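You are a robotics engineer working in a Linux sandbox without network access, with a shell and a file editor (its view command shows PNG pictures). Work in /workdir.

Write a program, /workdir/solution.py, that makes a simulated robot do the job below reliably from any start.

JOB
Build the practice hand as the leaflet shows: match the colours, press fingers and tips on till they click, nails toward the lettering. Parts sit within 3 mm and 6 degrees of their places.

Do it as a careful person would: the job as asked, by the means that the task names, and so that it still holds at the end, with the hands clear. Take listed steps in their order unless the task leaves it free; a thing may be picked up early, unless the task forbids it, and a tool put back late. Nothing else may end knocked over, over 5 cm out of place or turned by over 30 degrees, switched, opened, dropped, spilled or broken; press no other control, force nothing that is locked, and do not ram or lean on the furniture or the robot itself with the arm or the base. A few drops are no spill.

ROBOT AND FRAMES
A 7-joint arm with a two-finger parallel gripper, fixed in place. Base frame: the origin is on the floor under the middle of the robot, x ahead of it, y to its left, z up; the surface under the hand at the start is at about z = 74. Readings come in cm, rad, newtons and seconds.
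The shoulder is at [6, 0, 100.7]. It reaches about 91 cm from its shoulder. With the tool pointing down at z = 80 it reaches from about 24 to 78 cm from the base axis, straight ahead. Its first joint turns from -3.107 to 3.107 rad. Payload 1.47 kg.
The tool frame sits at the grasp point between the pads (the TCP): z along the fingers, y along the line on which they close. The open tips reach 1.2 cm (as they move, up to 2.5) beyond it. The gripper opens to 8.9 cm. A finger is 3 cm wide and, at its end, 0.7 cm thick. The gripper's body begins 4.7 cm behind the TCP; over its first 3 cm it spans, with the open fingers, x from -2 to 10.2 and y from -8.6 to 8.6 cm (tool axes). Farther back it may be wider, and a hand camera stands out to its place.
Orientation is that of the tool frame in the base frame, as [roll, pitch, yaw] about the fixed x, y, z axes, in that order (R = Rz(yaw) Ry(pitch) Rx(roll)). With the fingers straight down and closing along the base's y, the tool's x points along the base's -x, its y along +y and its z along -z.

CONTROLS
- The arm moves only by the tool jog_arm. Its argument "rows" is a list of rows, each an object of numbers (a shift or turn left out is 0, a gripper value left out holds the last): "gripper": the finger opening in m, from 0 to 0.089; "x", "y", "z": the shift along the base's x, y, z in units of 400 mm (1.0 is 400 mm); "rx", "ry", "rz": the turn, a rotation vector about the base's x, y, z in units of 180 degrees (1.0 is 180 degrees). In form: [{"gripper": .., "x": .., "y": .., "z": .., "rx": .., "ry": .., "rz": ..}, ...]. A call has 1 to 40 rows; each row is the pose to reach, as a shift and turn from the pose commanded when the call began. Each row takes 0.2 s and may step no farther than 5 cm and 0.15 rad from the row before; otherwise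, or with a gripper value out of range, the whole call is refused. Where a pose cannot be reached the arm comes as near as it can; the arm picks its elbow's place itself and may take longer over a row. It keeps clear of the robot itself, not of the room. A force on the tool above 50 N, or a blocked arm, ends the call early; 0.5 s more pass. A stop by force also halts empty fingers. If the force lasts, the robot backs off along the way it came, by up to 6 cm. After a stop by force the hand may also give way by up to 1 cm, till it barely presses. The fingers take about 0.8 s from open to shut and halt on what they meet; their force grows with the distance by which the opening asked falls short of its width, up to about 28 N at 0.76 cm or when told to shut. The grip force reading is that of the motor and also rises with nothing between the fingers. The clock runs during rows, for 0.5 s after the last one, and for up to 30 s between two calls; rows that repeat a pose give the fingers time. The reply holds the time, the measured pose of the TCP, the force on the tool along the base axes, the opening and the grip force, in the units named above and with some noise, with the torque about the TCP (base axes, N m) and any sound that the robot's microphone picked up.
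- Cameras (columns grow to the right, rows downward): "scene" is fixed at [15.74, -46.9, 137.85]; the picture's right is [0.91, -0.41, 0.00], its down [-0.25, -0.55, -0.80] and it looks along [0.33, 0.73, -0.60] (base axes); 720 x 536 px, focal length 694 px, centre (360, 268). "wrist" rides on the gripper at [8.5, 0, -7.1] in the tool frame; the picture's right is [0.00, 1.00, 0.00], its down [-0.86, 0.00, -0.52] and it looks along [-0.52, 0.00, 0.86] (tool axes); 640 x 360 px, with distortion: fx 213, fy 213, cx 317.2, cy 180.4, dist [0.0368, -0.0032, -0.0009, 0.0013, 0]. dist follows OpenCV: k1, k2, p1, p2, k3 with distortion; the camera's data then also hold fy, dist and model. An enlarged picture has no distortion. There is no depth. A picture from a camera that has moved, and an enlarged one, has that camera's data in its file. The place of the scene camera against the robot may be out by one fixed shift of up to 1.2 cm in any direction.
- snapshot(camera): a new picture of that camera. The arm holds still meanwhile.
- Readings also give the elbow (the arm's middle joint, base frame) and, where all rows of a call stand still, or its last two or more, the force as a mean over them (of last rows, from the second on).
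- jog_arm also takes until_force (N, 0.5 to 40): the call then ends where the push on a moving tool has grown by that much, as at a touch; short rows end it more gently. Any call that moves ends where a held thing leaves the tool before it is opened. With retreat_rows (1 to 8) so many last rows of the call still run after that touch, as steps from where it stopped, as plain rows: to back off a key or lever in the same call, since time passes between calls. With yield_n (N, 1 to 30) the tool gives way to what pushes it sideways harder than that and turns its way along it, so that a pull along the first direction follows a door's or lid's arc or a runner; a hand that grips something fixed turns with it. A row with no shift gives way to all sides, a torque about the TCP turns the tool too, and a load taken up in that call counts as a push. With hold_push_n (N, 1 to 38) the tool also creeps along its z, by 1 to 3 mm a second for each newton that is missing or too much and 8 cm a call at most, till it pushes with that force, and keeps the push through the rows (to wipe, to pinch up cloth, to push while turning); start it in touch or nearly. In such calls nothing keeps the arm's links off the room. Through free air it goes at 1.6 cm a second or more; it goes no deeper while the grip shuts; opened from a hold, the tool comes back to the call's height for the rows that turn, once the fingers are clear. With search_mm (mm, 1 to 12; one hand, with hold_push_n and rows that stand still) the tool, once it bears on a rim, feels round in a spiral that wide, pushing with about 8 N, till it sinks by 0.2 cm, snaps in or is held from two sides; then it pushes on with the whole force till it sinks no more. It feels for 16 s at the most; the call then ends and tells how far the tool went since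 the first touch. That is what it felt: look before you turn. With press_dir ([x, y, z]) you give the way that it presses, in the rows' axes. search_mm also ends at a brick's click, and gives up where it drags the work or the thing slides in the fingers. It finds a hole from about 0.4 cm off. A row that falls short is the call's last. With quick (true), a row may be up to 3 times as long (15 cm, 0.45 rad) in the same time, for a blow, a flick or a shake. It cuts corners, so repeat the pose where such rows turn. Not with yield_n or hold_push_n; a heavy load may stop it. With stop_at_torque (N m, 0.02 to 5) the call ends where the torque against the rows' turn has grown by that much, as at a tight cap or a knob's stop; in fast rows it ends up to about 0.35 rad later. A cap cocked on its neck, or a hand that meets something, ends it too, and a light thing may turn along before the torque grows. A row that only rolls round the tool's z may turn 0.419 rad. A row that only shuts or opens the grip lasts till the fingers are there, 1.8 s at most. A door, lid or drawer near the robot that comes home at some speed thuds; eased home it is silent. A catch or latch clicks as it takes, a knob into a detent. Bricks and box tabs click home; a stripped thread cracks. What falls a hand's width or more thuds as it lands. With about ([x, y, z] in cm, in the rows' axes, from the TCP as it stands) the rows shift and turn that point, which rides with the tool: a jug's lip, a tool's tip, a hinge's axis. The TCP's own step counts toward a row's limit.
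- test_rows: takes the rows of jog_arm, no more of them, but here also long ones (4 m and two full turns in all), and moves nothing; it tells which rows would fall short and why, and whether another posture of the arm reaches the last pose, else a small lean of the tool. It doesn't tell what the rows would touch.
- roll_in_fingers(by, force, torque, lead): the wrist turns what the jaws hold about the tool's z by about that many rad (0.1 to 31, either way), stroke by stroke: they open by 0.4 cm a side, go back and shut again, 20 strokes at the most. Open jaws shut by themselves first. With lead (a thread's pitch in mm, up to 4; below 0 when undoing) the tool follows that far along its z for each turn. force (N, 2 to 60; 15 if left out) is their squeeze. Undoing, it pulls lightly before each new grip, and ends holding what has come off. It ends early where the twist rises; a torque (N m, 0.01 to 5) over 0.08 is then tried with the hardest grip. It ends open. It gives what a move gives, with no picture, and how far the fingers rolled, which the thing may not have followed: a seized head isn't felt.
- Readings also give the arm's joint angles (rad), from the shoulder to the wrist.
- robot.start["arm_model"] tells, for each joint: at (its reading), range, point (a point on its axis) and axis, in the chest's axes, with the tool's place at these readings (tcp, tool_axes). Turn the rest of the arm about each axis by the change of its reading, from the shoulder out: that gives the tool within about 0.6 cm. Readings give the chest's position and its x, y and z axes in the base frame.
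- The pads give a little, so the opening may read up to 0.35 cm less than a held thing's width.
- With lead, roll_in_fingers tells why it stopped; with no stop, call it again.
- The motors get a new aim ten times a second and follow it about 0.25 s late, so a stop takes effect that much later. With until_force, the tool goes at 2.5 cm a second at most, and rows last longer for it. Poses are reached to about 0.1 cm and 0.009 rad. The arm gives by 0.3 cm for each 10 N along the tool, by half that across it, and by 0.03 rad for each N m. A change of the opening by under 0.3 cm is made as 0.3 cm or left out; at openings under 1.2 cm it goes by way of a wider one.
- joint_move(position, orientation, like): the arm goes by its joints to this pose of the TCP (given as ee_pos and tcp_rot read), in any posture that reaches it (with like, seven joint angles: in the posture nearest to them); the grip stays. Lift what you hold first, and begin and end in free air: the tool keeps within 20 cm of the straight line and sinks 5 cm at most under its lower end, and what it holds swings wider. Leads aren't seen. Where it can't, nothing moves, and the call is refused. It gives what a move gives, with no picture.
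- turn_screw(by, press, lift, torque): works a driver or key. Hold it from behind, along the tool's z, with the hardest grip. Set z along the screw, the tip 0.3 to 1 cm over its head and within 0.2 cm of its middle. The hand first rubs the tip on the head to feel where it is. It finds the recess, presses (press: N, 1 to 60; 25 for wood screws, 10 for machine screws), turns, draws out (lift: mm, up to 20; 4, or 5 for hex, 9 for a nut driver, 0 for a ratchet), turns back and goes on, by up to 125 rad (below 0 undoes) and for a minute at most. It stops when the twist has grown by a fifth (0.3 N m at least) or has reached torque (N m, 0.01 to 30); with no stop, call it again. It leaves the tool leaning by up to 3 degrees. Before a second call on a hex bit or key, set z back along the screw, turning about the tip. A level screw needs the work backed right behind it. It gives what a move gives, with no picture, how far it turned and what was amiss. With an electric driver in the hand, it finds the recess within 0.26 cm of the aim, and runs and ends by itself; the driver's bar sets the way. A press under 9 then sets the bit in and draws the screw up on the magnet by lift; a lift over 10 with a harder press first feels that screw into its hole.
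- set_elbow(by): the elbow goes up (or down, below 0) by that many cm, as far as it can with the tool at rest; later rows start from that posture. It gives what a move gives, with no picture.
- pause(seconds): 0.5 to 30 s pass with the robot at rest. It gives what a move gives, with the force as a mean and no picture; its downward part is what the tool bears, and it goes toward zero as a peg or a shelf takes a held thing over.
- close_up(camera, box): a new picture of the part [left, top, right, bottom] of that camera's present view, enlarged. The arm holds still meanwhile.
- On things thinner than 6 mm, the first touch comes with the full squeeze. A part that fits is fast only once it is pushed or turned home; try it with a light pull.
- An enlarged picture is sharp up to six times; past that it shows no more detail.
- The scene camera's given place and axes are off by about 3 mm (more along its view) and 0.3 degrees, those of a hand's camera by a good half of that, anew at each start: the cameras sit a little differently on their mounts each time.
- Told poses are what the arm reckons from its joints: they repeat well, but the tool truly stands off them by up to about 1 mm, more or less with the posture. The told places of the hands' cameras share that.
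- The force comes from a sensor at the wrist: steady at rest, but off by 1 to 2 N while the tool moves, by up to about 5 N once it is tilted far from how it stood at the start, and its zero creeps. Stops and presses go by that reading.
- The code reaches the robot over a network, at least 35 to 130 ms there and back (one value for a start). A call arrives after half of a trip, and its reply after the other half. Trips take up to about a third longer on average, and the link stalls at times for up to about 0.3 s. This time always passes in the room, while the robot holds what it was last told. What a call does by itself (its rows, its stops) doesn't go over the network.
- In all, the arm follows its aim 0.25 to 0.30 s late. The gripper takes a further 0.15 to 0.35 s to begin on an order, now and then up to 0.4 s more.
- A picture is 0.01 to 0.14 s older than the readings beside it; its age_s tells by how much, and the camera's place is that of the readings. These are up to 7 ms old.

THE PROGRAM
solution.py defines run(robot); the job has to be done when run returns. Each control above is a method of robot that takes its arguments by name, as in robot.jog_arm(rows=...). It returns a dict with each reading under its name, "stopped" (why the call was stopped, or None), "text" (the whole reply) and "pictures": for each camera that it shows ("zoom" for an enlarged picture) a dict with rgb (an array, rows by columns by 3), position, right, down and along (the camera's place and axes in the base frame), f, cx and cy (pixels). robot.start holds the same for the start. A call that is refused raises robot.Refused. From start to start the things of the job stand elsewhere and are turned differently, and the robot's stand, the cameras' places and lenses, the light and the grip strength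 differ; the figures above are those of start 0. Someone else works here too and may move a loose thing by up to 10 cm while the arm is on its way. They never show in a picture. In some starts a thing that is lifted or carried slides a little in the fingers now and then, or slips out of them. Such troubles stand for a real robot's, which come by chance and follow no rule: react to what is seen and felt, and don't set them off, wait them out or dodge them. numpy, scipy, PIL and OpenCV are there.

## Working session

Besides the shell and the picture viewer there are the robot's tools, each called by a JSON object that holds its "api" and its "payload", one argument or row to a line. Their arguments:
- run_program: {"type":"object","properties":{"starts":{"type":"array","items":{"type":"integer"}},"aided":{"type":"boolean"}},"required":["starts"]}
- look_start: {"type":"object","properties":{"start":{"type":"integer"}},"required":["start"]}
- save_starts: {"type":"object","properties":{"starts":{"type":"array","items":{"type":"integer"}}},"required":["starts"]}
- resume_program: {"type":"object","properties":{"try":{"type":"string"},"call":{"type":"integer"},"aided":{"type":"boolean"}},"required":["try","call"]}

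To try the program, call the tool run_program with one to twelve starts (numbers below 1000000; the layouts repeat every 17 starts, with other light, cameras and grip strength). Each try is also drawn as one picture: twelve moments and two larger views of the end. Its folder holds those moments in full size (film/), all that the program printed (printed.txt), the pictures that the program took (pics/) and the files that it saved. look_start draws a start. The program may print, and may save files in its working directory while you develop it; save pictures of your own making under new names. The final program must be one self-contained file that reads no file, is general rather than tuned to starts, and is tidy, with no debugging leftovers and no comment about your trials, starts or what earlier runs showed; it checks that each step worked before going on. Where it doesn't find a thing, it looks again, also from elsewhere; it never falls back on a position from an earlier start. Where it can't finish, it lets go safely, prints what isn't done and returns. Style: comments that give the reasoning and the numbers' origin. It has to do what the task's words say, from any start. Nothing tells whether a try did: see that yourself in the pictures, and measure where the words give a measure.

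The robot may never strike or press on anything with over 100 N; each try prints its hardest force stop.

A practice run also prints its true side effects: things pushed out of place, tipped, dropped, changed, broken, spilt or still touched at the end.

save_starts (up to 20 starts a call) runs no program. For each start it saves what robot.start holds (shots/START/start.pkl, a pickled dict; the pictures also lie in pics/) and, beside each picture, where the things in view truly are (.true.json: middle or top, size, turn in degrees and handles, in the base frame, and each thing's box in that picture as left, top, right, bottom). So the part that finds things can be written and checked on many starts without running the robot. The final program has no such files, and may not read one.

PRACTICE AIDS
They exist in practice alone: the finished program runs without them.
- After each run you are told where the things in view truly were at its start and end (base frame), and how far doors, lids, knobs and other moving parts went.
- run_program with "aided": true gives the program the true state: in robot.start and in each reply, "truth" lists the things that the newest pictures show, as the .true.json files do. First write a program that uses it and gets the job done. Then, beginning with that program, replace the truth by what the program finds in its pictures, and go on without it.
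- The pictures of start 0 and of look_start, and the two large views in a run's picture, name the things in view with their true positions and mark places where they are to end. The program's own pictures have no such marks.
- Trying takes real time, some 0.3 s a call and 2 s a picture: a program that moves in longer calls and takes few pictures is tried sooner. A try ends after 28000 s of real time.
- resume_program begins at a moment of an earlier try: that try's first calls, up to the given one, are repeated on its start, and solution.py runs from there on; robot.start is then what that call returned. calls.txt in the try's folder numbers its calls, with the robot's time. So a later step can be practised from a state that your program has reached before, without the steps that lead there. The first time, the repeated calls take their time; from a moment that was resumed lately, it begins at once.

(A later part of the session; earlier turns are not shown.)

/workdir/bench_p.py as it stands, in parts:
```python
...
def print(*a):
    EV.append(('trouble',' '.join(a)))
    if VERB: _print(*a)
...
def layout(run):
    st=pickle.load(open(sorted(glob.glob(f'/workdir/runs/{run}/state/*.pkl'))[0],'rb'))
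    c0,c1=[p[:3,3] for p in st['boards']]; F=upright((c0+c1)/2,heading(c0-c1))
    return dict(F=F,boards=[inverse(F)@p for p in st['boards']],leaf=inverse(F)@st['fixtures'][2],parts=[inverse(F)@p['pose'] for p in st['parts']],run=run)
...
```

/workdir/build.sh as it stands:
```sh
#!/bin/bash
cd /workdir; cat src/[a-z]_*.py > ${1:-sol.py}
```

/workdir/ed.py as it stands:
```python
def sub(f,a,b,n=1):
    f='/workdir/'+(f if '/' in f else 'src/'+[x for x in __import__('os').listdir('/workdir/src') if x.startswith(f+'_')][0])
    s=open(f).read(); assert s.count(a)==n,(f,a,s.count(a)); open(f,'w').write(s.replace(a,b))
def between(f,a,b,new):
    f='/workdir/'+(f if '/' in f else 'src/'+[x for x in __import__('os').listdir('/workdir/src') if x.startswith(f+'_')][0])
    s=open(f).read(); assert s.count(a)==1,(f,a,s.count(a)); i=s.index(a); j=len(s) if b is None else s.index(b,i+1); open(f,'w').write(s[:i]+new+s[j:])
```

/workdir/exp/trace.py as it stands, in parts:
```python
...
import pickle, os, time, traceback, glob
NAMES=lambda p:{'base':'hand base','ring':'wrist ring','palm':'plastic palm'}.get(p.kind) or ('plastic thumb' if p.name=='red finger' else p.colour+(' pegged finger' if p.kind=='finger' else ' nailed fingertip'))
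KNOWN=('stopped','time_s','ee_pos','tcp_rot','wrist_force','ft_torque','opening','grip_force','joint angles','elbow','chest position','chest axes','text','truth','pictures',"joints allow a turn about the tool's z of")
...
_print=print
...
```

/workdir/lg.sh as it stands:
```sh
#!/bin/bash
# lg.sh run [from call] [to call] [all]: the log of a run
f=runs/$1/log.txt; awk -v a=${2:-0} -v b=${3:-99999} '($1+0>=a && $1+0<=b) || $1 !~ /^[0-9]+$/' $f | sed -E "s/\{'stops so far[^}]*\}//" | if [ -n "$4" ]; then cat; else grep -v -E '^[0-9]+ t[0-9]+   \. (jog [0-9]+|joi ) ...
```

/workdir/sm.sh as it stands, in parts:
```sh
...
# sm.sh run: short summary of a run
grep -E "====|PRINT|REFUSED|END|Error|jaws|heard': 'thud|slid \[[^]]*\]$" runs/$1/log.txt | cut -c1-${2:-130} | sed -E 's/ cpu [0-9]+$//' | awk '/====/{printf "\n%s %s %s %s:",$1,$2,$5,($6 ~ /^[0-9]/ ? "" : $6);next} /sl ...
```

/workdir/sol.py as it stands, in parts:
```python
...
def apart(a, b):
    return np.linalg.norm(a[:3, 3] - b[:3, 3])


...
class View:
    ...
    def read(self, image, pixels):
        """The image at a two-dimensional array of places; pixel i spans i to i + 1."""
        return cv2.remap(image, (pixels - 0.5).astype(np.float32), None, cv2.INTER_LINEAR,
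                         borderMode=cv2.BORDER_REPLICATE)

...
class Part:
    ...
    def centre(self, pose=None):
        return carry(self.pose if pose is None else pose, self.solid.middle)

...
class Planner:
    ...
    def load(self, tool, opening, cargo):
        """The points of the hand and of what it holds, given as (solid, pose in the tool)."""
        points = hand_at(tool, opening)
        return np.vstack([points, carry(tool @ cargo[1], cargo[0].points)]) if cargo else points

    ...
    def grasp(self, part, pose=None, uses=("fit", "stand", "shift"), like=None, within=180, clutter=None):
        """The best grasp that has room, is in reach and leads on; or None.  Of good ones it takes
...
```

```bash
cd /workdir && cat > /tmp/drops.py <<'E'
import glob,pickle,re,os,sys
from sol import *
for r in sorted(glob.glob('runs/0[2-9]*')):
    if not os.path.exists(r+'/log.txt'): continue
    log=open(r+'/log.txt').read().split('\n')
    sts={int(os.path.basename(f)[:-4]):f for f in glob.glob(r+'/state/*.pkl')}
    for i,l in enumerate(log):
        if '  . jog' in l and 'left the tool' in l:
            n=int(l.split()[0])
            if n not in sts: continue
            before=pickle.load(open(sts[max(k for k in sts if k<n)],'rb')); now=pickle.load(open(sts[n],'rb'))
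            name=before['holds']
            if not name: 
                print(r,n,'?');continue
            where=None
            for f in sorted(glob.glob(r+'/fits/*.pkl')):
                k=int(os.path.basename(f).split('_')[0])
                if k>n:
                    d=pickle.load(open(f,'rb'))
                    key={'base':'hand base','ring':'wrist ring','palm':'plastic palm','red finger':'plastic thumb'}.get(name) or name.replace('finger','pegged finger').replace('tip','nailed fingertip')
                    t=d['truth'].get(key)
                    if t and t['n']>n+1: where=(t['centre'],t['tilt'],t['n']);break
            print(r[5:],n,name,before['grasp'][1],'from',np.round(before['tool'][:3,3]),'at',np.round(now['tool'][:3,3]),'z axis',np.round(now['tool'][:3,2],1),'->',where,re.findall(r'jog \d+',l),re.findall(r'row \d+',l),re.findall(r"heard.*",l))
E
./x /tmp/drops.py; grep -n "truth\|thumb" runs/032_start181/calls.txt | head -3; ls runs/032_start181 runs/032_start181/film; sed -n '215,222p' runs/032_start181/calls.txt | cut -c1-300
```

```text
028_start13 708 red tip stand from [57. 36. 79.] at [50. 29. 89.] z axis [-0.3  0.8 -0.5] -> ([48.6, 27.2, 75.0], 90, 731) ['jog 10'] ['row 10'] ["heard': 'thud'}"]
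031_start177 158 palm fit from [14. 69. 84.] at [15. 61. 87.] z axis [ 0.  0. -1.] -> ([3.2, 53.5, 75.5], 94, 199) ['jog 10'] ['row 5'] []
031_start177 816 green tip stand from [40. 24. 79.] at [40. 23. 78.] z axis [ 0.2  0.7 -0.7] -> ([41.4, 23.8, 74.9], 91, 835) ['jog 14'] ['row 13'] []
032_start180 454 red tip fit from [ 57. -18.  79.] at [43. 28. 90.] z axis [ 0.  0. -1.] -> ([32.9, 23.8, 75.0], 90, 473) ['jog 3'] ['row 3'] ["heard': 'thud, thud'}"]
032_start180 926 orange tip fit from [ 41. -13.  79.] at [47.  7. 88.] z axis [ 0. -0. -1.] -> ([48.9, 0.3, 76.6], 0, 939) ['jog 13'] ['row 7'] []
032_start181 219 red finger stand from [43. 12. 79.] at [44. 14. 94.] z axis [-0.2 -0.5 -0.9] -> None ['jog 12'] ['row 12'] ["heard': 'thud'}"]
runs/032_start181:
calls.txt
film
film.png
fits
log.txt
ov
pics
printed.txt
solution.py
start.pkl
state

runs/032_start181/film:
00_0s.png
01_24s.png
02_48s.png
03_71s.png
04_97s.png
05_125s.png
06_151s.png
07_195s.png
08_243s.png
09_303s.png
10_357s.png
11_440s.png
215 224.6 s jog_arm
216 225.6 s jog_arm
217 226.6 s pause
218 226.7 s close_up
219 230.6 s jog_arm
220 232.6 s jog_arm
221 235.0 s jog_arm
222 236.1 s pause
```

```bash
cd /workdir && ./lg.sh 032_start180 56 124 | cut -c1-175
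```

```text
56 t61   . pau  {'seconds': 0.5} [36.01 44.07 88.45] F [0.0 0.2 0.1] o 8.83 0.10   
59 t61 confirm ring q 0.94 v1 moved [-0.05 0.14 0.07] 4.6 T(0) d[-0.02 0.08 0.03] tilt 4/0 yaw 145/145
59 t61 grasp ring fit merit 0.36 lean 4 camz -0.07 w 4.40 open 5.60 q [0.9 0.5 -0.1 2.0 0.2 0.7 1.3]
60 t64   . jog 1  [36.00 44.07 88.45] F [0.2 -0.1 0.0] o 5.57 0.00   
61 t65   . set  {'by': 2.660304487592029} [36.00 44.07 88.45] F [0.0 0.1 0.0] o 5.57 0.00   {'out of reach, approached as far as the arm can': 'row 1'}
61 t65 elbow 0.66 [-0.39 0.07 0.45 -0.01 -0.18 0.07 0.12]
62 t67   . jog 5  [41.56 40.38 80.33] F [0.2 0.3 -0.2] o 5.57 0.10   
62 t67  travelled 5 [0.9 0.4 -0.1 1.9 0.1 0.8 1.3] [-0.7 0.1 0.7 -0.0 -0.5 0.0 0.4]
63 t68   . pau  {'seconds': 0.5} [41.58 40.36 80.37] F [-0.1 0.1 0.0] o 5.57 0.10   
64 t68 confirm ring q 0.00 v1 moved [0.00 0.00 0.17] 0.0 T(0) d[0.08 -6.22 0.20] tilt 4/0 yaw 145/144
65 t69   . pau  {'seconds': 0.5} [41.58 40.36 80.37] F [0.3 0.1 0.3] o 5.57 0.00   
66 t70   . pau  {'seconds': 0.5} [41.58 40.36 80.37] F [-0.2 0.1 0.0] o 5.57 0.10   
67 t70 recognise ring [] 
67 t70 PRINT Trying again: the ring has moved
67 t70   == step ring 3 cpu 17
68 t72   . set  {'by': 3.299365162677475} [41.59 40.36 80.37] F [0.0 0.1 0.1] o 5.57 0.00   {'out of reach, approached as far as the arm can': 'row 1'}
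68 t72 elbow 1.30 [-0.20 0.04 0.21 -0.01 -0.15 0.01 0.10]
69 t75   . jog 13  [44.77 38.35 84.17] F [0.4 0.2 0.0] o 5.57 0.10   
70 t76   . set  {'by': 3.754080683430317} [44.76 38.36 84.16] F [0.1 0.0 0.0] o 5.57 0.10   {'out of reach, approached as far as the arm can': 'row 1'}
70 t76 elbow 1.75 [-0.21 0.03 0.24 -0.00 -0.14 0.00 0.10]
71 t80   . jog 13  [47.07 36.63 88.50] F [0.0 -0.4 -0.1] o 5.57 0.10   
71 t80  travelled 26 [0.5 0.4 0.2 1.8 0.2 1.1 -2.0] [-0.5 0.1 0.6 0.0 -0.3 -0.0 0.2]
72 t81   . pau  {'seconds': 0.5} [47.05 36.67 88.53] F [0.1 0.3 0.1] o 5.57 0.20   
75 t81 confirm ring q 0.00 v1 moved [0.00 0.00 0.17] 0.0 T(0) d[0.08 -6.22 0.20] tilt 4/0 yaw 145/144
75 t81 recognise ring [0.98] T(0) d[0.02 0.06 -0.12] tilt 0/0 yaw 144/144
75 t81 grasp ring fit merit -1.04 lean 14 camz 0.25 w 5.80 open 7.00 q [0.9 0.5 0.0 2.0 0.0 0.4 -0.0]
76 t83   . jog 1  [47.04 36.67 88.52] F [-0.3 -0.1 0.0] o 6.96 0.20   
77 t84   . set  {'by': 3.437228707301017} [47.06 36.67 88.52] F [-0.3 0.3 -0.1] o 6.96 0.00   {'out of reach, approached as far as the arm can': 'row 1'}
77 t84 elbow 1.44 [-0.27 0.04 0.32 0.00 -0.15 -0.01 0.10]
78 t86   . jog 7  [45.35 41.74 83.25] F [0.0 0.2 0.1] o 6.96 0.10   
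79 t88   . jog 7  [41.59 47.00 79.46] F [0.6 0.1 0.2] o 6.96 0.00   
80 t89   . pau  {'seconds': 0.5} [41.59 47.02 79.49] F [0.5 -0.1 0.3] o 6.96 0.10   
81 t89 confirm ring q 1.00 v1 moved [0.04 0.05 0.01] 3.0 T(0) d[0.05 0.06 0.01] tilt 2/0 yaw 144/144
81 t89 grasp ring fit merit -0.29 lean 2 camz 0.04 w 5.80 open 7.00 q [0.9 0.6 0.0 1.7 0.0 0.7 -0.0]
82 t91   . jog 2  [41.99 47.48 80.19] F [-0.3 -0.2 -0.7] o 6.96 0.00   
83 t93   . jog 7 {'until_force': 4.0} [42.01 47.48 77.14] F [0.1 -0.1 0.5] o 6.96 0.10   
84 t95   . jog 1  [42.02 47.49 77.19] F [0.0 0.0 -0.1] o 5.79 27.60   
85 t96   . jog 5  [41.98 47.46 85.14] F [0.0 -0.1 -0.6] o 5.79 28.10   
86 t98   . pau  {'seconds': 0.5} [41.99 47.46 85.13] F [-0.1 -0.3 -0.2] o 5.79 28.00   
87 t98 held ring q 0.99 slid [0.00 -0.00 0.03] turned [-0.3 -0.1 0.1] T(0) d[-0.06 0.02 0.02] tilt 2/0 yaw 144/144
87 t98   == step ring 4 cpu 19
88 t100   . jog 8  [46.38 18.15 86.65] F [0.0 -0.3 -0.5] o 5.76 26.90   
89 t101   . pau  {'seconds': 0.5} [46.40 18.23 86.64] F [-0.2 0.1 -0.5] o 5.76 26.90   
92 t103   . jog 3  [49.18 26.97 83.03] F [-0.1 -0.2 -0.5] o 5.76 27.50   
93 t104   . pau  {'seconds': 0.5} [49.22 26.99 83.03] F [-0.4 0.1 -0.4] o 5.76 26.90   
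94 t104 held ring q 0.75 slid [-0.01 0.05 0.03] turned [-0.2 0.4 0.1] T(0) d[0.19 0.42 0.32] tilt 0/3 yaw 163/162
96 t105   . jog 3 {'until_force': 5.0} [49.17 27.05 82.32] F [-0.1 0.2 -0.2] o 5.68 24.10  stopped in row 3: FORCE 
96 t105 PRINT Trying again: stopped in row 3: the force on the tool changed by as much as was asked; the commanded pose now lies on the row's line, as far along as the tool go
96 t105   == step ring 5 cpu 19
97 t107   . jog 3  [46.52 18.16 86.64] F [0.0 -0.1 -0.7] o 5.68 23.90   
98 t108   . pau  {'seconds': 0.5} [46.55 18.19 86.64] F [-0.2 -0.2 -0.4] o 5.68 24.60   
101 t109   . jog 3  [49.26 27.03 83.16] F [0.1 0.1 -0.2] o 5.68 24.80   
102 t110   . pau  {'seconds': 0.5} [49.22 27.02 83.14] F [-0.1 0.1 -0.4] o 5.68 24.30   
103 t110 held ring q 0.72 slid [-0.03 -0.01 0.05] turned [-0.4 2.1 0.0] T(0) d[0.16 0.61 0.39] tilt 2/3 yaw 163/165
105 t112   . jog 3 {'until_force': 5.0} [49.22 27.09 82.25] F [-0.8 -0.9 3.4] o 5.68 24.30   
106 t113   . pau  {'seconds': 0.5} [49.22 27.09 82.25] F [-1.2 -1.0 3.3] o 5.68 24.60   
107 t114   . jog 16 {'until_force': 5.0} [49.24 27.12 82.22] F [0.3 -0.1 0.3] o 5.68 24.30  stopped in row 3: FORCE 
107 t114 slid [0.04 0.03 4.09]
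108 t115   . jog 2  [49.16 27.08 82.73] F [-0.3 -0.3 -0.6] o 5.68 24.50   
108 t115 PRINT Trying again: the ring does not go on
108 t115   == step ring 6 cpu 19
109 t117   . jog 3  [46.45 18.16 86.67] F [-0.1 0.1 -0.9] o 5.68 24.20   
110 t118   . pau  {'seconds': 0.5} [46.46 18.20 86.66] F [-0.1 0.0 -0.5] o 5.68 24.10   
113 t119   . jog 3  [49.24 27.06 83.13] F [0.1 0.0 -0.9] o 5.68 24.10   
114 t120   . pau  {'seconds': 0.5} [49.24 27.05 83.17] F [-0.2 0.2 -0.8] o 5.68 23.80   
115 t120 held ring q 0.72 slid [-0.08 -0.02 0.08] turned [-0.4 3.1 0.2] T(0) d[0.12 0.52 0.27] tilt 3/2 yaw 163/165
117 t122   . jog 3 {'until_force': 5.0} [49.30 27.32 82.17] F [-0.7 -0.2 1.7] o 5.68 24.40   
118 t123   . pau  {'seconds': 0.5} [49.31 27.33 82.17] F [-0.7 -0.4 2.6] o 5.68 24.00   
119 t125   . jog 16 {'until_force': 5.0} [49.28 27.28 82.13] F [-0.4 -0.4 0.7] o 5.68 23.80  stopped in row 4: FORCE 
119 t125 slid [0.00 0.01 3.98]
120 t126   . jog 2  [49.21 27.25 82.74] F [0.1 0.0 -0.4] o 5.68 24.00   
120 t126 PRINT Trying again: the ring does not go on
120 t126   == step ring 7 cpu 20
121 t127   . jog 3  [46.53 18.17 86.71] F [0.0 -0.1 -0.5] o 5.68 24.20   
122 t128   . pau  {'seconds': 0.5} [46.57 18.20 86.70] F [0.1 -0.1 -0.4] o 5.68 24.30   
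```

```bash
cd /workdir && cat > /tmp/hq.py <<'E'
import glob,re,numpy as np,collections
D=collections.defaultdict(list)
for r in sorted(glob.glob('runs/02[789]*')+glob.glob('runs/03[12]*')):
    last=None
    for l in open(r+'/log.txt'):
        m=re.match(r'(\d+) t\d+ held (.*) q ([\d.]+) slid \[(.*?)\] turned \[(.*?)\] T\(0\) d\[(.*?)\]',l)
        if m and m[1]!=last:
            last=m[1]; q=float(m[3]); d=np.array(m[6].split(),float); k=m[2].split()[-1]
            D[k].append((q,np.linalg.norm(d)))
            if np.linalg.norm(d)>0.3 or q<0.78: print(r[5:],l[:125].strip())
for k,v in D.items():
    v=np.array(v); print(k,len(v),np.percentile(v[:,0],[1,5,10,25,50,75]).round(2),np.percentile(v[:,1],[50,90,99]).round(2))
E
./x /tmp/hq.py
```

```text
027_start4 239 t248 held red tip q 0.68 slid [0.00 -0.03 -0.01] turned [3.4 -0.2 -1.8] T(0) d[0.04 -0.09 -0.02] tilt 93/91 yaw 115/112
028_start13 140 t150 held palm q 0.27 slid [-0.15 0.05 0.00] turned [-0.4 -0.3 0.1] T(0) d[-0.05 -0.61 0.91] tilt 93/81 yaw 164/164
028_start13 145 t160 held palm q 0.42 slid [-0.03 0.01 0.00] turned [-0.1 -0.1 0.3] T(0) d[-1.62 1.69 -0.71] tilt 0/31 yaw -135/-135
028_start13 205 t226 held palm q 0.33 slid [-0.12 -0.02 0.02] turned [0.1 -0.3 -0.0] T(0) d[-0.40 0.50 0.86] tilt 93/82 yaw -131/-131
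028_start13 212 t238 held palm q 0.49 slid [-0.01 0.00 -0.00] turned [0.1 0.1 0.1] T(0) d[-0.45 1.67 -0.39] tilt 0/22 yaw 15/14
028_start13 321 t352 held palm q 0.32 slid [0.04 -0.01 -0.00] turned [-0.1 0.1 -0.1] T(0) d[-0.21 0.32 1.02] tilt 94/81 yaw 24/23
028_start13 326 t361 held palm q 0.54 slid [-0.05 0.01 -0.01] turned [-0.3 -0.0 -0.1] T(0) d[1.17 1.05 -0.39] tilt 0/22 yaw 135/134
028_start13 425 t474 held palm q 0.33 slid [-0.14 -0.05 0.01] turned [0.4 -0.4 -0.3] T(0) d[0.16 -0.52 0.80] tilt 93/82 yaw 30/29
028_start13 430 t483 held palm q 0.43 slid [0.02 0.01 0.00] turned [0.0 0.2 0.2] T(0) d[1.01 1.81 -0.51] tilt 0/26 yaw -30/-30
028_start13 467 t536 held palm q 0.22 slid [0.07 -0.02 0.00] turned [-0.1 0.1 -0.2] T(0) d[0.04 -0.01 0.31] tilt 90/95 yaw -165/-165
028_start13 508 t578 held palm q 0.76 slid [0.00 -0.02 0.03] turned [-0.2 0.3 0.2] T(0) d[0.05 0.07 0.02] tilt 94/94 yaw -163/-164
028_start13 512 t584 held palm q 0.72 slid [-0.01 -0.00 0.02] turned [-0.1 0.1 0.1] T(0) d[-0.00 0.04 -0.04] tilt 90/90 yaw -149/-149
028_start13 536 t609 held palm q 0.39 slid [-0.00 0.04 0.00] turned [-0.1 0.1 0.0] T(0) d[0.32 -0.39 0.91] tilt 93/82 yaw -149/-148
028_start13 541 t618 held palm q 0.56 slid [-0.02 0.02 -0.00] turned [-0.1 0.1 0.3] T(0) d[1.51 -0.07 -0.35] tilt 0/20 yaw 90/90
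028_start13 879 t976 held orange finger q 0.21 slid [0.02 -0.00 0.01] turned [-0.9 -0.3 -0.0] T(0) d[0.02 0.05 1.60] tilt 90/123 yaw 162/
028_start13 885 t983 held orange finger q 0.42 slid [0.11 0.06 0.02] turned [-0.7 0.4 -0.9] T(0) d[0.25 0.36 0.76] tilt 90/91 yaw 162/-25
028_start5 65 t70 held ring q 0.92 slid [0.20 0.01 0.04] turned [0.1 1.0 0.3] T(0) d[0.14 0.14 0.29] tilt 1/1 yaw -131/49
028_start5 69 t76 held ring q 0.96 slid [-0.02 -0.01 0.02] turned [-0.0 -0.1 0.1] T(0) d[0.23 0.07 0.24] tilt 0/2 yaw -135/45
028_start5 119 t130 held palm q 0.77 slid [0.01 0.01 -0.03] turned [0.1 0.7 -0.1] T(0) d[0.13 0.11 -0.00] tilt 1/0 yaw -135/-135
028_start8 107 t115 held palm q 0.53 slid [0.07 0.00 0.05] turned [0.2 -1.1 0.3] T(0) d[-0.10 0.08 0.41] tilt 1/1 yaw -51/-51
031_start170 100 t117 held palm q 0.56 slid [0.07 0.01 0.02] turned [0.0 -0.0 0.0] T(0) d[-0.06 0.01 0.25] tilt 0/0 yaw -130/-130
031_start170 105 t122 held palm q 0.59 slid [0.03 -0.01 0.03] turned [0.1 -0.8 0.1] T(0) d[-0.00 0.00 0.12] tilt 1/1 yaw -150/-150
031_start173 823 t998 held blue tip q 0.47 slid [-0.10 0.01 -0.03] turned [0.1 1.4 2.4] T(0) d[0.05 -0.03 -0.26] tilt 89/94 yaw -52/-75
031_start177 68 t70 held ring q 0.40 slid [0.09 -0.00 0.03] turned [0.1 -0.4 -0.1] T(0) d[0.19 0.16 0.53] tilt 1/1 yaw 50/50
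031_start177 101 t108 held ring q 0.48 slid [-0.03 -0.01 0.01] turned [-0.3 0.6 0.2] T(0) d[0.32 -0.16 0.17] tilt 1/1 yaw 49/49
031_start177 256 t290 held palm q 0.42 slid [-0.03 0.01 0.01] turned [0.1 -0.3 -0.0] T(0) d[-0.02 -0.11 0.73] tilt 0/1 yaw -130/-130
031_start177 257 t290 held palm q 0.56 slid [0.11 0.00 0.25] turned [0.2 -1.1 -0.0] T(0) d[0.07 -0.00 0.49] tilt 1/1 yaw -129/-130
032_start180 94 t104 held ring q 0.75 slid [-0.01 0.05 0.03] turned [-0.2 0.4 0.1] T(0) d[0.19 0.42 0.32] tilt 0/3 yaw 163/162
032_start180 103 t110 held ring q 0.72 slid [-0.03 -0.01 0.05] turned [-0.4 2.1 0.0] T(0) d[0.16 0.61 0.39] tilt 2/3 yaw 163/165
032_start180 115 t120 held ring q 0.72 slid [-0.08 -0.02 0.08] turned [-0.4 3.1 0.2] T(0) d[0.12 0.52 0.27] tilt 3/2 yaw 163/165
032_start180 127 t130 held ring q 0.80 slid [-0.09 -0.04 0.07] turned [0.2 2.8 0.2] T(0) d[0.13 0.49 0.25] tilt 3/2 yaw 163/165
032_start180 139 t140 held ring q 0.81 slid [-0.04 -0.02 0.03] turned [-0.3 0.5 0.3] T(0) d[0.13 0.43 0.22] tilt 0/3 yaw 163/166
032_start180 151 t151 held ring q 0.83 slid [-0.06 -0.04 0.06] turned [-0.3 1.9 0.1] T(0) d[0.06 0.40 0.12] tilt 2/2 yaw 163/166
032_start180 163 t161 held ring q 0.89 slid [-0.02 -0.00 0.02] turned [-0.3 0.4 -0.0] T(0) d[-0.02 0.33 0.16] tilt 0/2 yaw 163/166
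032_start180 175 t171 held ring q 0.88 slid [-0.03 0.00 0.02] turned [-0.2 0.3 -0.1] T(0) d[-0.01 0.33 0.11] tilt 1/2 yaw 163/166
032_start180 189 t184 held ring q 0.45 slid [0.00 0.01 -0.07] turned [-0.5 -3.1 0.2] T(0) d[0.06 0.31 0.12] tilt 3/9 yaw 164/166
032_start180 495 t530 held red tip q 0.77 slid [0.08 -0.04 0.02] turned [2.7 -1.1 -3.3] T(0) d[-0.16 0.19 0.39] tilt 2/7 yaw -11/-13
032_start184 194 t211 held red tip q 0.69 slid [-0.13 -0.02 -0.01] turned [1.8 -0.6 0.1] T(0) d[-0.02 0.06 0.05] tilt 91/91 yaw -57/-60
ring 63 [0.43 0.72 0.8  0.9  0.95 0.98] [0.1  0.42 0.65]
palm 81 [0.26 0.33 0.43 0.82 0.92 0.94] [0.11 1.04 2.2 ]
finger 334 [0.8  0.87 0.91 0.93 0.96 0.97] [0.08 0.14 0.24]
tip 373 [0.78 0.89 0.9  0.93 0.95 0.97] [0.08 0.14 0.23]
```

```bash
cd /workdir && grep -E "PRINT|recognise|  \. (jog|joi)" runs/032_start181/log.txt | awk '$1>=220 && $1<=447' | grep -v recognise | cut -c1-150 | tail -32; ./lg.sh 032_start181 143 172 | grep -E "grasp|PRINT|confirm" | cut -c1-160
```

```text
347 t320   . jog 8  [37.82 -37.67 107.09] F [0.4 -0.1 -0.3] o 0.00 21.20   
348 t323   . jog 8  [10.28 -49.27 107.07] F [0.6 0.2 0.0] o 0.00 21.60   
355 t328   . jog 12  [48.56 -24.92 107.10] F [0.2 0.0 -0.3] o 0.00 21.40   
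356 t332   . jog 11  [52.30 16.91 107.08] F [-0.5 -0.2 -0.5] o 0.00 21.70   
363 t337   . jog 11  [48.78 -24.30 107.17] F [0.1 0.1 -0.2] o 0.00 21.70   
364 t340   . jog 10  [18.87 -47.51 107.21] F [0.4 -0.1 0.1] o 0.00 21.20   
365 t343   . jog 10  [-18.61 -42.73 107.14] F [0.7 -0.3 0.6] o 0.00 21.10   
371 t344 PRINT Trying again: the red finger is not to be seen
372 t345   . jog 2  [-15.76 -37.86 107.05] F [0.7 0.2 0.2] o 0.00 21.10   
379 t348   . jog 4  [-1.37 -37.19 107.08] F [0.9 -0.1 0.4] o 0.00 21.50   
386 t352   . jog 7  [-22.53 -25.17 107.11] F [0.5 -0.3 0.6] o 0.00 21.00   
393 t357   . jog 12  [19.64 -34.55 107.29] F [0.5 0.2 -0.1] o 0.00 21.00   
394 t361   . jog 11  [42.37 -1.58 107.08] F [-0.3 -0.1 -0.7] o 0.00 21.40   
401 t365   . jog 11  [46.20 38.19 107.06] F [-0.7 -0.3 -0.2] o 0.00 21.50   
408 t370   . jog 13  [58.56 -9.54 107.19] F [-0.2 -0.6 -0.4] o 0.00 21.50   
409 t373   . jog 13  [26.72 -46.90 107.16] F [0.8 -0.1 0.4] o 0.00 21.60   
410 t376   . jog 12  [-18.57 -42.79 107.00] F [0.4 0.1 0.5] o 0.00 20.80   
417 t380   . jog 8  [10.37 -49.14 107.09] F [0.7 0.0 0.4] o 0.00 21.50   
424 t384   . jog 8  [-18.63 -42.77 107.13] F [0.5 -0.1 0.4] o 0.00 21.00   
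425 t386   . jog 8  [-38.66 -20.94 107.11] F [0.3 -0.1 0.4] o 0.00 21.70   
433 t392   . jog 12  [-2.65 -48.46 107.21] F [0.8 0.2 0.4] o 0.00 21.60   
434 t394   . jog 11  [37.82 -37.72 107.14] F [0.9 0.0 0.1] o 0.00 21.00   
441 t400   . jog 14  [45.71 12.93 114.83] F [-1.0 -0.5 0.1] o 0.00 21.20   
442 t403   . jog 14  [1.09 38.09 116.42] F [-0.8 -0.6 0.1] o 0.00 21.60   
444 t408   . jog 13  [-13.74 33.50 115.28] F [-0.7 -0.3 0.4] o 0.00 21.70   {'out of reach, approached as far as the arm can': "row 5 (row 5: the arm 
444 t408 PRINT Trying again: the arm falls short
445 t408   . jog 5  [-13.62 33.45 115.16] F [-0.7 -0.5 0.4] o 0.00 20.90   {'out of reach, approached as far as the arm can': "row 1 (row 1: the arm w
445 t408 PRINT Trying again: the arm falls short
446 t409   . jog 5  [-13.62 33.46 115.17] F [-0.9 -0.4 0.4] o 0.00 21.80   {'out of reach, approached as far as the arm can': "row 1 (row 1: the arm w
446 t409 PRINT Trying again: the arm falls short
447 t410   . jog 5  [-13.62 33.45 115.17] F [-1.0 -0.6 0.5] o 0.00 21.40   {'out of reach, approached as far as the arm can': "row 1 (row 1: the arm w
447 t410 PRINT Trying again: the arm falls short
153 t162 confirm red finger q 1.00 v2 moved [-0.04 -0.09 -0.03] 2.8 T(0) d[0.03 0.03 -0.02] tilt 94/94 yaw -120/-105
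153 t162 grasp red finger stand merit -0.92 lean 40 camz -0.64 w 2.14 open 2.70 q [-0.2 0.5 -0.0 1.9 0.2 1.4 0.2]
157 t168 confirm red finger q 0.91 v1 moved [0.01 -0.00 0.05] 0.9 T(0) d[0.04 0.03 0.02] tilt 93/94 yaw -120/-105
157 t168 PRINT Trying again: too little room to take the red finger that way
167 t175 confirm red finger q 1.00 v2 moved [-0.04 0.01 -0.10] 1.3 T(0) d[-0.00 0.03 -0.07] tilt 93/94 yaw -120/-105
167 t175 grasp red finger stand merit -2.42 lean 39 camz -0.63 w 2.14 open 2.70 q [-0.2 0.5 -0.0 1.9 0.2 1.4 0.2]
171 t180 confirm red finger q 0.98 v1 moved [0.00 -0.03 0.07] 2.0 T(0) d[-0.00 0.00 -0.01] tilt 93/94 yaw -121/-105
171 t180 PRINT Trying again: too little room to take the red finger that way
```

```bash
cd /workdir && cat bench_p.py; cat src/e_arm.py; cat src/a_head.py | sed -n 1,83p
```

```text
# planning bench: fake arm, true poses.  usage: bench_p.py mode first last
exec(open('/workdir/off.py').read())
from multiprocessing import Pool
cv2.setNumThreads(1)
EV=[]; VERB=False
def TRACE(tag,*a,**k):
    if tag=='grasp':
        EV.append(('grasp',a[0].name,a[1].use,a[1].joints,a[1].merit))
        if VERB: _print('   grasp',a[0].name,a[1].use,'%.2f'%a[1].merit,R(a[1].joints,1),R(a[0].centre(),1))
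    if tag=='build' and VERB: _print(a[0] and a[0].name,a[1])
    if tag=='build' and len([e for e in EV if e[0]=='trouble'])>7: raise SystemExit
def print(*a):
    EV.append(('trouble',' '.join(a)))
    if VERB: _print(*a)
def in_sight(*a): return True
def outline(*a): return [range(99)]
RUNS=[r[len('/workdir/runs/'):] for r in sorted(glob.glob('/workdir/runs/02[34]_*'))]
def layout(run):
    st=pickle.load(open(sorted(glob.glob(f'/workdir/runs/{run}/state/*.pkl'))[0],'rb'))
    c0,c1=[p[:3,3] for p in st['boards']]; F=upright((c0+c1)/2,heading(c0-c1))
    return dict(F=F,boards=[inverse(F)@p for p in st['boards']],leaf=inverse(F)@st['fixtures'][2],parts=[inverse(F)@p['pose'] for p in st['parts']],run=run)
LAY=sorted((layout(r) for r in RUNS),key=lambda l:int(l['run'].split('start')[1])%17)
def clash(so,P,things,grow=0.0):
    pts=carry(P,surface(so.corners,0.25))
    return any(s.contains(p,pts).any() for s,p in things if np.linalg.norm(carry(p,s.middle)-carry(P,so.middle))<s.radius+so.radius)
def make(mode,seed,w):
    rng=np.random.default_rng(seed); pick=lambda:LAY[rng.integers(17)]
    if mode=='real': A=B=C=D=LAY[seed%17]; F=A['F']
    else:
        A,B,C,D,E=[pick() for _ in range(5)]; F=E['F']
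        if abs(heading(F[:3,0])+45)<10:
            s=np.array([rng.uniform(22,39),rng.uniform(-59,-48),0]); s[0]=min(s[0],39-(-s[1]-49)*0.9); F=upright([6,0,74],-45)@shift(-s)
    bo=[F@A['boards'][0],F@B['boards'][1]]
    w.boards=[(board_solid(b[0]),p) for b,p in zip(BOARDS,bo)]
    w.fixtures=[(pins_solid(*b[1:]),p) for b,p in zip(BOARDS,bo)]+[(leaflet_solid(),F@D['leaf'])]
    w.base.pose=F@C['parts'][0]@turn(Z,0 if mode=='real' else rng.uniform(0,360))
    w.ring.pose,w.palm.pose=F@B['parts'][1],F@B['parts'][2]
    for p,P in list(zip(w.parts,A['parts']))[3:]: p.pose=F@P
    for p in w.parts[1:]:
        if w.gap(p,p.pose)<-0.15: p.pose=shift(-w.gap(p,p.pose)*Z)@p.pose
    if mode=='real': return
    for p in w.parts[1:]:
        if clash(p.solid,p.pose,[(w.base.solid,w.base.pose),w.fixtures[2]]) or mode=='rand' and rng.random()<0.8: p.pose=None
    for p in w.parts[1:]:
        while p.pose is None:
            big=p.kind in('ring','palm'); b=bo[big]
            at=carry(b,[rng.uniform(-10,10),rng.uniform(-12,12),0] if big else [rng.uniform(-13,16),rng.uniform(-15,13),0]); at[2]=w.floor(at)
            if p.kind=='ring' or p.kind=='palm' and rng.random()<0.7: P=upright(at,rng.uniform(0,360))
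            else:
                roll=rng.choice([0,180]) if big else rng.choice([103,-103,125,-125,180,0])
                P=lying(at,rng.uniform(0,360),roll); P=nudge(P,np.append([0,0,0],unit(np.cross(Z,P[:3,2]))*(0.065 if big else 0.03)),at)
                P=shift(at[0]-p.centre(P)[0],at[1]-p.centre(P)[1],at[2]-carry(P,p.solid.points)[:,2].min())@P
            pts=carry(P,p.solid.points); low=pts[pts[:,2]<at[2]+0.5]
            if w.floor(pts).max()>at[2]+0.01 or np.mean(w.floor(low)==at[2])<0.7 or np.linalg.norm(p.centre(P)[:2]-[6,0])>(83 if big else 72): continue
            if not clash(p.solid,P,w.things()): p.pose=P
class FakeArm(Arm):
    def __init__(s,robot):
        Arm.__init__(s,robot); s.rows=0
    def settle(s): pass
    def lift_elbow(s): pass
    def view(s,*a): return None
    def swing(s,pose,joints): EV.append(('trouble','unwind')); s.tool=s.aim=pose; s.joints=joints
    def push(s,*a): pass
    def jog(s,*stops,opening=None,step=4.8,**o):
        s.reply=dict(stopped=None,wrist_force=[0,0,0])
        if opening is not None: s.opening=max(opening,s.least())
        if o.get('until_force')==3: stops=[shift(1.5*Z)@stops[-1]]; s.reply['stopped']='force'
        for p in stops:
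            j=s.chain.solve(p,s.joints,0.0)
            if j is None: EV.append(('trouble','no ik')); return
            s.joints,s.tool,s.aim=j,p,p; s.rows+=1
class Sim(Builder):
    def __init__(s,mode,seed):
        robot=Fake(RUNS[0]); s.arm,s.world=FakeArm(robot),World(); s.plan=Planner(s.arm,s.world); s.holds=s.grasp=None
        make(mode,seed,s.world); s.arm.least=lambda:1.8; s.rng=np.random.default_rng(seed)
    def survey(s): s.overlook(s.world.boards[1][1][:3,3]); s.overlook(s.world.boards[0][1][:3,3])
    def confirm(s,*a): return True
    def check_grip(s,*a):
        g=s.grasp
        if s.holds.kind=="palm" and g.use=="stand" and not getattr(s,"sw",0):
            s.sw=1; ax=np.cross((s.arm.tool@g.held)[:3,2],Z); P=nudge(s.arm.tool@g.held,np.append([0,0,0],unit(ax)*0.3),carry(s.arm.tool@g.held,9.6*Z)); s.grasp=g._replace(held=inverse(s.arm.tool)@P); return True
    def grips(s): return True
    def let_go(s):
        p=s.holds; Builder.let_go(s); p.pose=nudge(p.pose,np.array([*s.rng.normal(0,0.05,2),0,0,0,s.rng.normal(0,0.07)]),p.centre())
    def slide_on(s,part,tool): s.arm.jog(tool); EV.append(('mount',part.name,s.arm.joints))
    def press(s,part): part.home=True
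    def inspect(s,part):
        if s.plan.regrip(part) is None: EV.append(('note','no regrip '+part.name))
    def review(s):
        Builder.review(s)
        for p in s.world.parts[3:]:
            if p.kind=='tip' and s.plan.regrip(p) is None: EV.append(('note','no late regrip '+p.name))
def one(a):
    EV.clear(); t=time.process_time(); b=Sim(*a)
    try: b.build()
    except (Trouble,SystemExit): pass
    except Exception: EV.append(('trouble',traceback.format_exc()[-400:]))
    todo=[p.name for p in b.world.parts if not p.right]
    g=[e for e in EV if e[0]=='grasp'][1::2]
    line='%s %d %s cpu %.0f grasps %d shifts %d J1 %.2f %s %s'%(*a,'FAIL '+todo[0] if todo else 'ok',time.process_time()-t,len(g),sum(e[2]=='shift' for e in g),max([e[3][0]+0.7*e[3][2] for e in g],default=0),dict(Counter(e[1].replace('Trying again: ','') for e in EV if e[0]=='trouble')) or '',[e[1] for e in EV if e[0]=='note'] or '')
    _print(line,flush=True); return b
def quiet(a): one(a)
if __name__=='__main__' and len(sys.argv)>3:
    with Pool(int(sys.argv[4]) if len(sys.argv)>4 else 2) as P: P.map(quiet,[(sys.argv[1],s) for s in range(int(sys.argv[2]),int(sys.argv[3]))],1)


# ---------------------------------------------------------------- the arm's kinematics

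class Chain:
    """The arm's joints, from robot.start["arm_model"]."""
    MAST = 1.7        # rad of the first joint: beyond it the elbow meets the mast on the stand

    def __init__(self, start):
        model = start["arm_model"]
        chest = frame(np.array(start["chest axes"]).T, start["chest position"])
        self.zero = np.array(model["at"])
        self.low, self.high = np.array(model["range"]).T
        self.points = carry(chest, model["point"])
        self.axes = unit(np.array(model["axis"]) @ chest[:3, :3].T)
        self.tool = chest @ frame(Rotation.from_matrix(np.array(model["tool_axes"]).T).as_matrix(),
                                  model["tcp"])
        self.shoulder = self.points[0]

    def forward(self, joints):
        """The tool's pose, and a point on each joint's axis and that axis."""
        axes, origin = np.eye(3), np.zeros(3)
        points, directions = np.empty((7, 3)), np.empty((7, 3))
        for i, change in enumerate(joints - self.zero):
            points[i], directions[i] = axes @ self.points[i] + origin, axes @ self.axes[i]
            axes = axes @ cv2.Rodrigues(change * self.axes[i])[0]
            origin = points[i] - axes @ self.points[i]
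        return frame(axes, origin) @ self.tool, points, directions

    def easy(self, joints, slack=0.0):
        """Whether the elbow is up and bent, the wrist bent the usual way and all joints are off
        their stops.  Between such postures the arm moves without flips."""
        return (joints[0] < self.MAST + slack and abs(joints[2]) < 1.0 and joints[3] > 0.7 - slack
                and abs(joints[4]) < 2.6 and joints[5] > 0.25 - slack and abs(joints[6]) < 2.85 + slack)

    @staticmethod
    def strain(joints):
        """A cost for postures near the mast (with the elbow up, as the arm will have it), a
        stretched elbow, a straight wrist or the wrist's stops."""
        return (1.5 * max(0, joints[0] + 0.7 * joints[2] - 1.65) + 0.5 * max(0, 1.0 - joints[3])
                + 0.3 * max(0, abs(joints[4]) - 1.2) + 0.5 * max(0, 0.6 - joints[5])
                + 0.02 * abs(joints[6]) + 0.4 * max(0, abs(joints[6]) - 2.2))

    def solve(self, pose, joints, margin=0.06):
        """Joint angles for a pose, from a first guess on, or None.  The spare freedom goes to
        keeping the elbow up (the third joint near zero) and off the mast."""
        joints = np.array(joints, float)
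        for attempt in range(40):
            tool, points, axes = self.forward(joints)
            # 30 cm weigh as much as a radian.
            error = np.append((pose[:3, 3] - tool[:3, 3]) / 30,
                              cv2.Rodrigues(pose[:3, :3] @ tool[:3, :3].T)[0])
            if attempt > 3 + 6 * (joints[0] > self.MAST - 0.2) and np.abs(error).max() < 1e-3:
                return joints
            slope = np.hstack([np.cross(axes, tool[:3, 3] - points) / 30, axes]).T
            back = slope.T @ np.linalg.inv(slope @ slope.T + 1e-3 * np.eye(6))
            wish = np.zeros(7)
            wish[[0, 2]] = -np.array([3 * max(0, joints[0] - self.MAST + 0.2), 0.4 * joints[2]]) * (attempt < 12)
            step = back @ (error - slope @ wish) + wish
            joints += step * min(1, 0.5 / (np.abs(step).max() + 1e-9))
            joints[[4, 6]] = np.radians(wrap(np.degrees(joints[[4, 6]])))
            joints[:6] = np.clip(joints, self.low + margin, self.high - margin)[:6]
        return None
"""Builds the practice hand of the leaflet: ring, palm, thumb, its tip, fingers, tips.

Units are cm, degrees and newtons; a pose is a 4 x 4 matrix in the robot's base frame.
"""
import functools
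import itertools
from collections import Counter, namedtuple

import cv2
import numpy as np
from scipy.spatial import ConvexHull
from scipy.spatial.transform import Rotation

X, Y, Z = np.eye(3)


# ---------------------------------------------------------------- poses

def turn(axis, degrees):
    """The pose that turns about a unit axis through the origin."""
    return frame(cv2.Rodrigues(np.radians(degrees) * np.asarray(axis, float))[0])


def frame(axes=None, origin=(0, 0, 0)):
    pose = np.eye(4)
    if axes is not None:
        pose[:3, :3] = axes
    pose[:3, 3] = origin
    return pose


def shift(*xyz):
    return frame(origin=xyz[0] if len(xyz) == 1 else xyz)


def inverse(pose):
    return frame(pose[:3, :3].T, -pose[:3, :3].T @ pose[:3, 3])


def carry(pose, points):
    return np.asarray(points, float) @ pose[:3, :3].T + pose[:3, 3]


def unit(vector):
    return vector / np.maximum(np.linalg.norm(vector, axis=-1, keepdims=True), 1e-12)


def rotvec(axes):
    return Rotation.from_matrix(axes[:3, :3]).as_rotvec()


def heading(vector):
    return np.degrees(np.arctan2(vector[1], vector[0]))


def angle(a, b):
    return np.degrees(np.arccos(np.clip(unit(a) @ unit(b), -1, 1)))


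def apart(a, b):
    return np.linalg.norm(a[:3, 3] - b[:3, 3])


def twist(a, b):
    return np.degrees(np.linalg.norm(rotvec(inverse(a) @ b)))


def wrap(degrees):
    return (degrees + 180) % 360 - 180


def nudge(pose, step, about):
    """The pose shifted by step[:3] and turned by the rotation vector step[3:] about a point."""
    return shift(about + step[:3]) @ frame(cv2.Rodrigues(step[3:])[0]) @ shift(-about) @ pose


def upright(origin, yaw):
    return shift(origin) @ turn(Z, yaw)


def lying(origin, towards, roll=0.0):
    """A pose whose z is level and points to the heading; with no roll its -y is on top."""
    return shift(origin) @ turn(Z, towards - 90) @ turn(X, -90) @ turn(Z, roll)
```

```bash
cd /workdir && cat > /tmp/e2.py <<'E'
from ed import *
sub('./bench_p.py','''            s.joints,s.tool,s.aim=j,p,p; s.rows+=1
''','''            b=s.owner
            if b.holds and b.holds.kind in('finger','tip'):
                c0,c1=[b.holds.centre(t@b.grasp.held) for t in (s.tool,p)]
                n=1 if step>4 else int(apart(s.tool,p)/step)+1
                EX.append((b.grasp.use,(c0[2]+c1[2])/2-75.5,np.linalg.norm(c1-c0),n*(step>1.9)))
            s.joints,s.tool,s.aim=j,p,p; s.rows+=1
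''')
sub('./bench_p.py',"EV=[]; VERB=False","EV=[]; EX=[]; VERB=False")
sub('./bench_p.py',"s.arm.least=lambda:1.8;","s.arm.least=lambda:1.8; s.arm.owner=s;")
sub('./bench_p.py',"EV.clear(); t=","EV.clear(); EX.clear(); t=")
sub('./bench_p.py',"    _print(line,flush=True)","""    for use in ('fit','stand','shift'):
        e=np.array([x[1:] for x in EX if x[0]==use]+[(0,0,0)]); line+=' | %s rows %d hi %d h*r %.0f cm %.0f'%(use,e[:,2].sum(),e[e[:,0]>6,2].sum(),e[:,0]@e[:,2],e[:,1].sum())
    _print(line,flush=True)""")
E
./x /tmp/e2.py; ./build.sh; time python3 bench_p.py real 0 8
```

```text
real 0 ok cpu 33 grasps 21 shifts 1 J1 0.81   | fit rows 153 hi 117 h*r 1878 cm 485 | stand rows 255 hi 101 h*r 1459 cm 206 | shift rows 15 hi 9 h*r 100 cm 35
real 1 ok cpu 49 grasps 25 shifts 3 J1 1.80   | fit rows 266 hi 216 h*r 3683 cm 617 | stand rows 336 hi 97 h*r 1689 cm 265 | shift rows 54 hi 19 h*r 314 cm 86
real 2 ok cpu 39 grasps 23 shifts 2 J1 0.92   | fit rows 243 hi 206 h*r 3852 cm 639 | stand rows 294 hi 141 h*r 1882 cm 276 | shift rows 17 hi 7 h*r 73 cm 34
real 3 ok cpu 59 grasps 26 shifts 4 J1 1.38   | fit rows 270 hi 218 h*r 3456 cm 567 | stand rows 322 hi 119 h*r 1779 cm 288 | shift rows 42 hi 0 h*r 179 cm 100
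real 4 ok cpu 54 grasps 25 shifts 3 J1 1.67   | fit rows 231 hi 179 h*r 2679 cm 508 | stand rows 308 hi 138 h*r 1828 cm 284 | shift rows 34 hi 0 h*r 134 cm 61
real 5 ok cpu 41 grasps 23 shifts 1 J1 1.66   | fit rows 222 hi 179 h*r 2994 cm 451 | stand rows 330 hi 169 h*r 2014 cm 333 | shift rows 0 hi 0 h*r 0 cm 0
real 6 ok cpu 43 grasps 24 shifts 2 J1 1.54   | fit rows 215 hi 172 h*r 2911 cm 612 | stand rows 314 hi 171 h*r 2050 cm 380 | shift rows 13 hi 0 h*r 54 cm 27
real 7 ok cpu 40 grasps 22 shifts 1 J1 1.63   | fit rows 187 hi 149 h*r 2268 cm 562 | stand rows 277 hi 114 h*r 1612 cm 299 | shift rows 5 hi 0 h*r 5 cm 8
real	3m5.075s
user	5m51.441s
sys	0m7.222s
```

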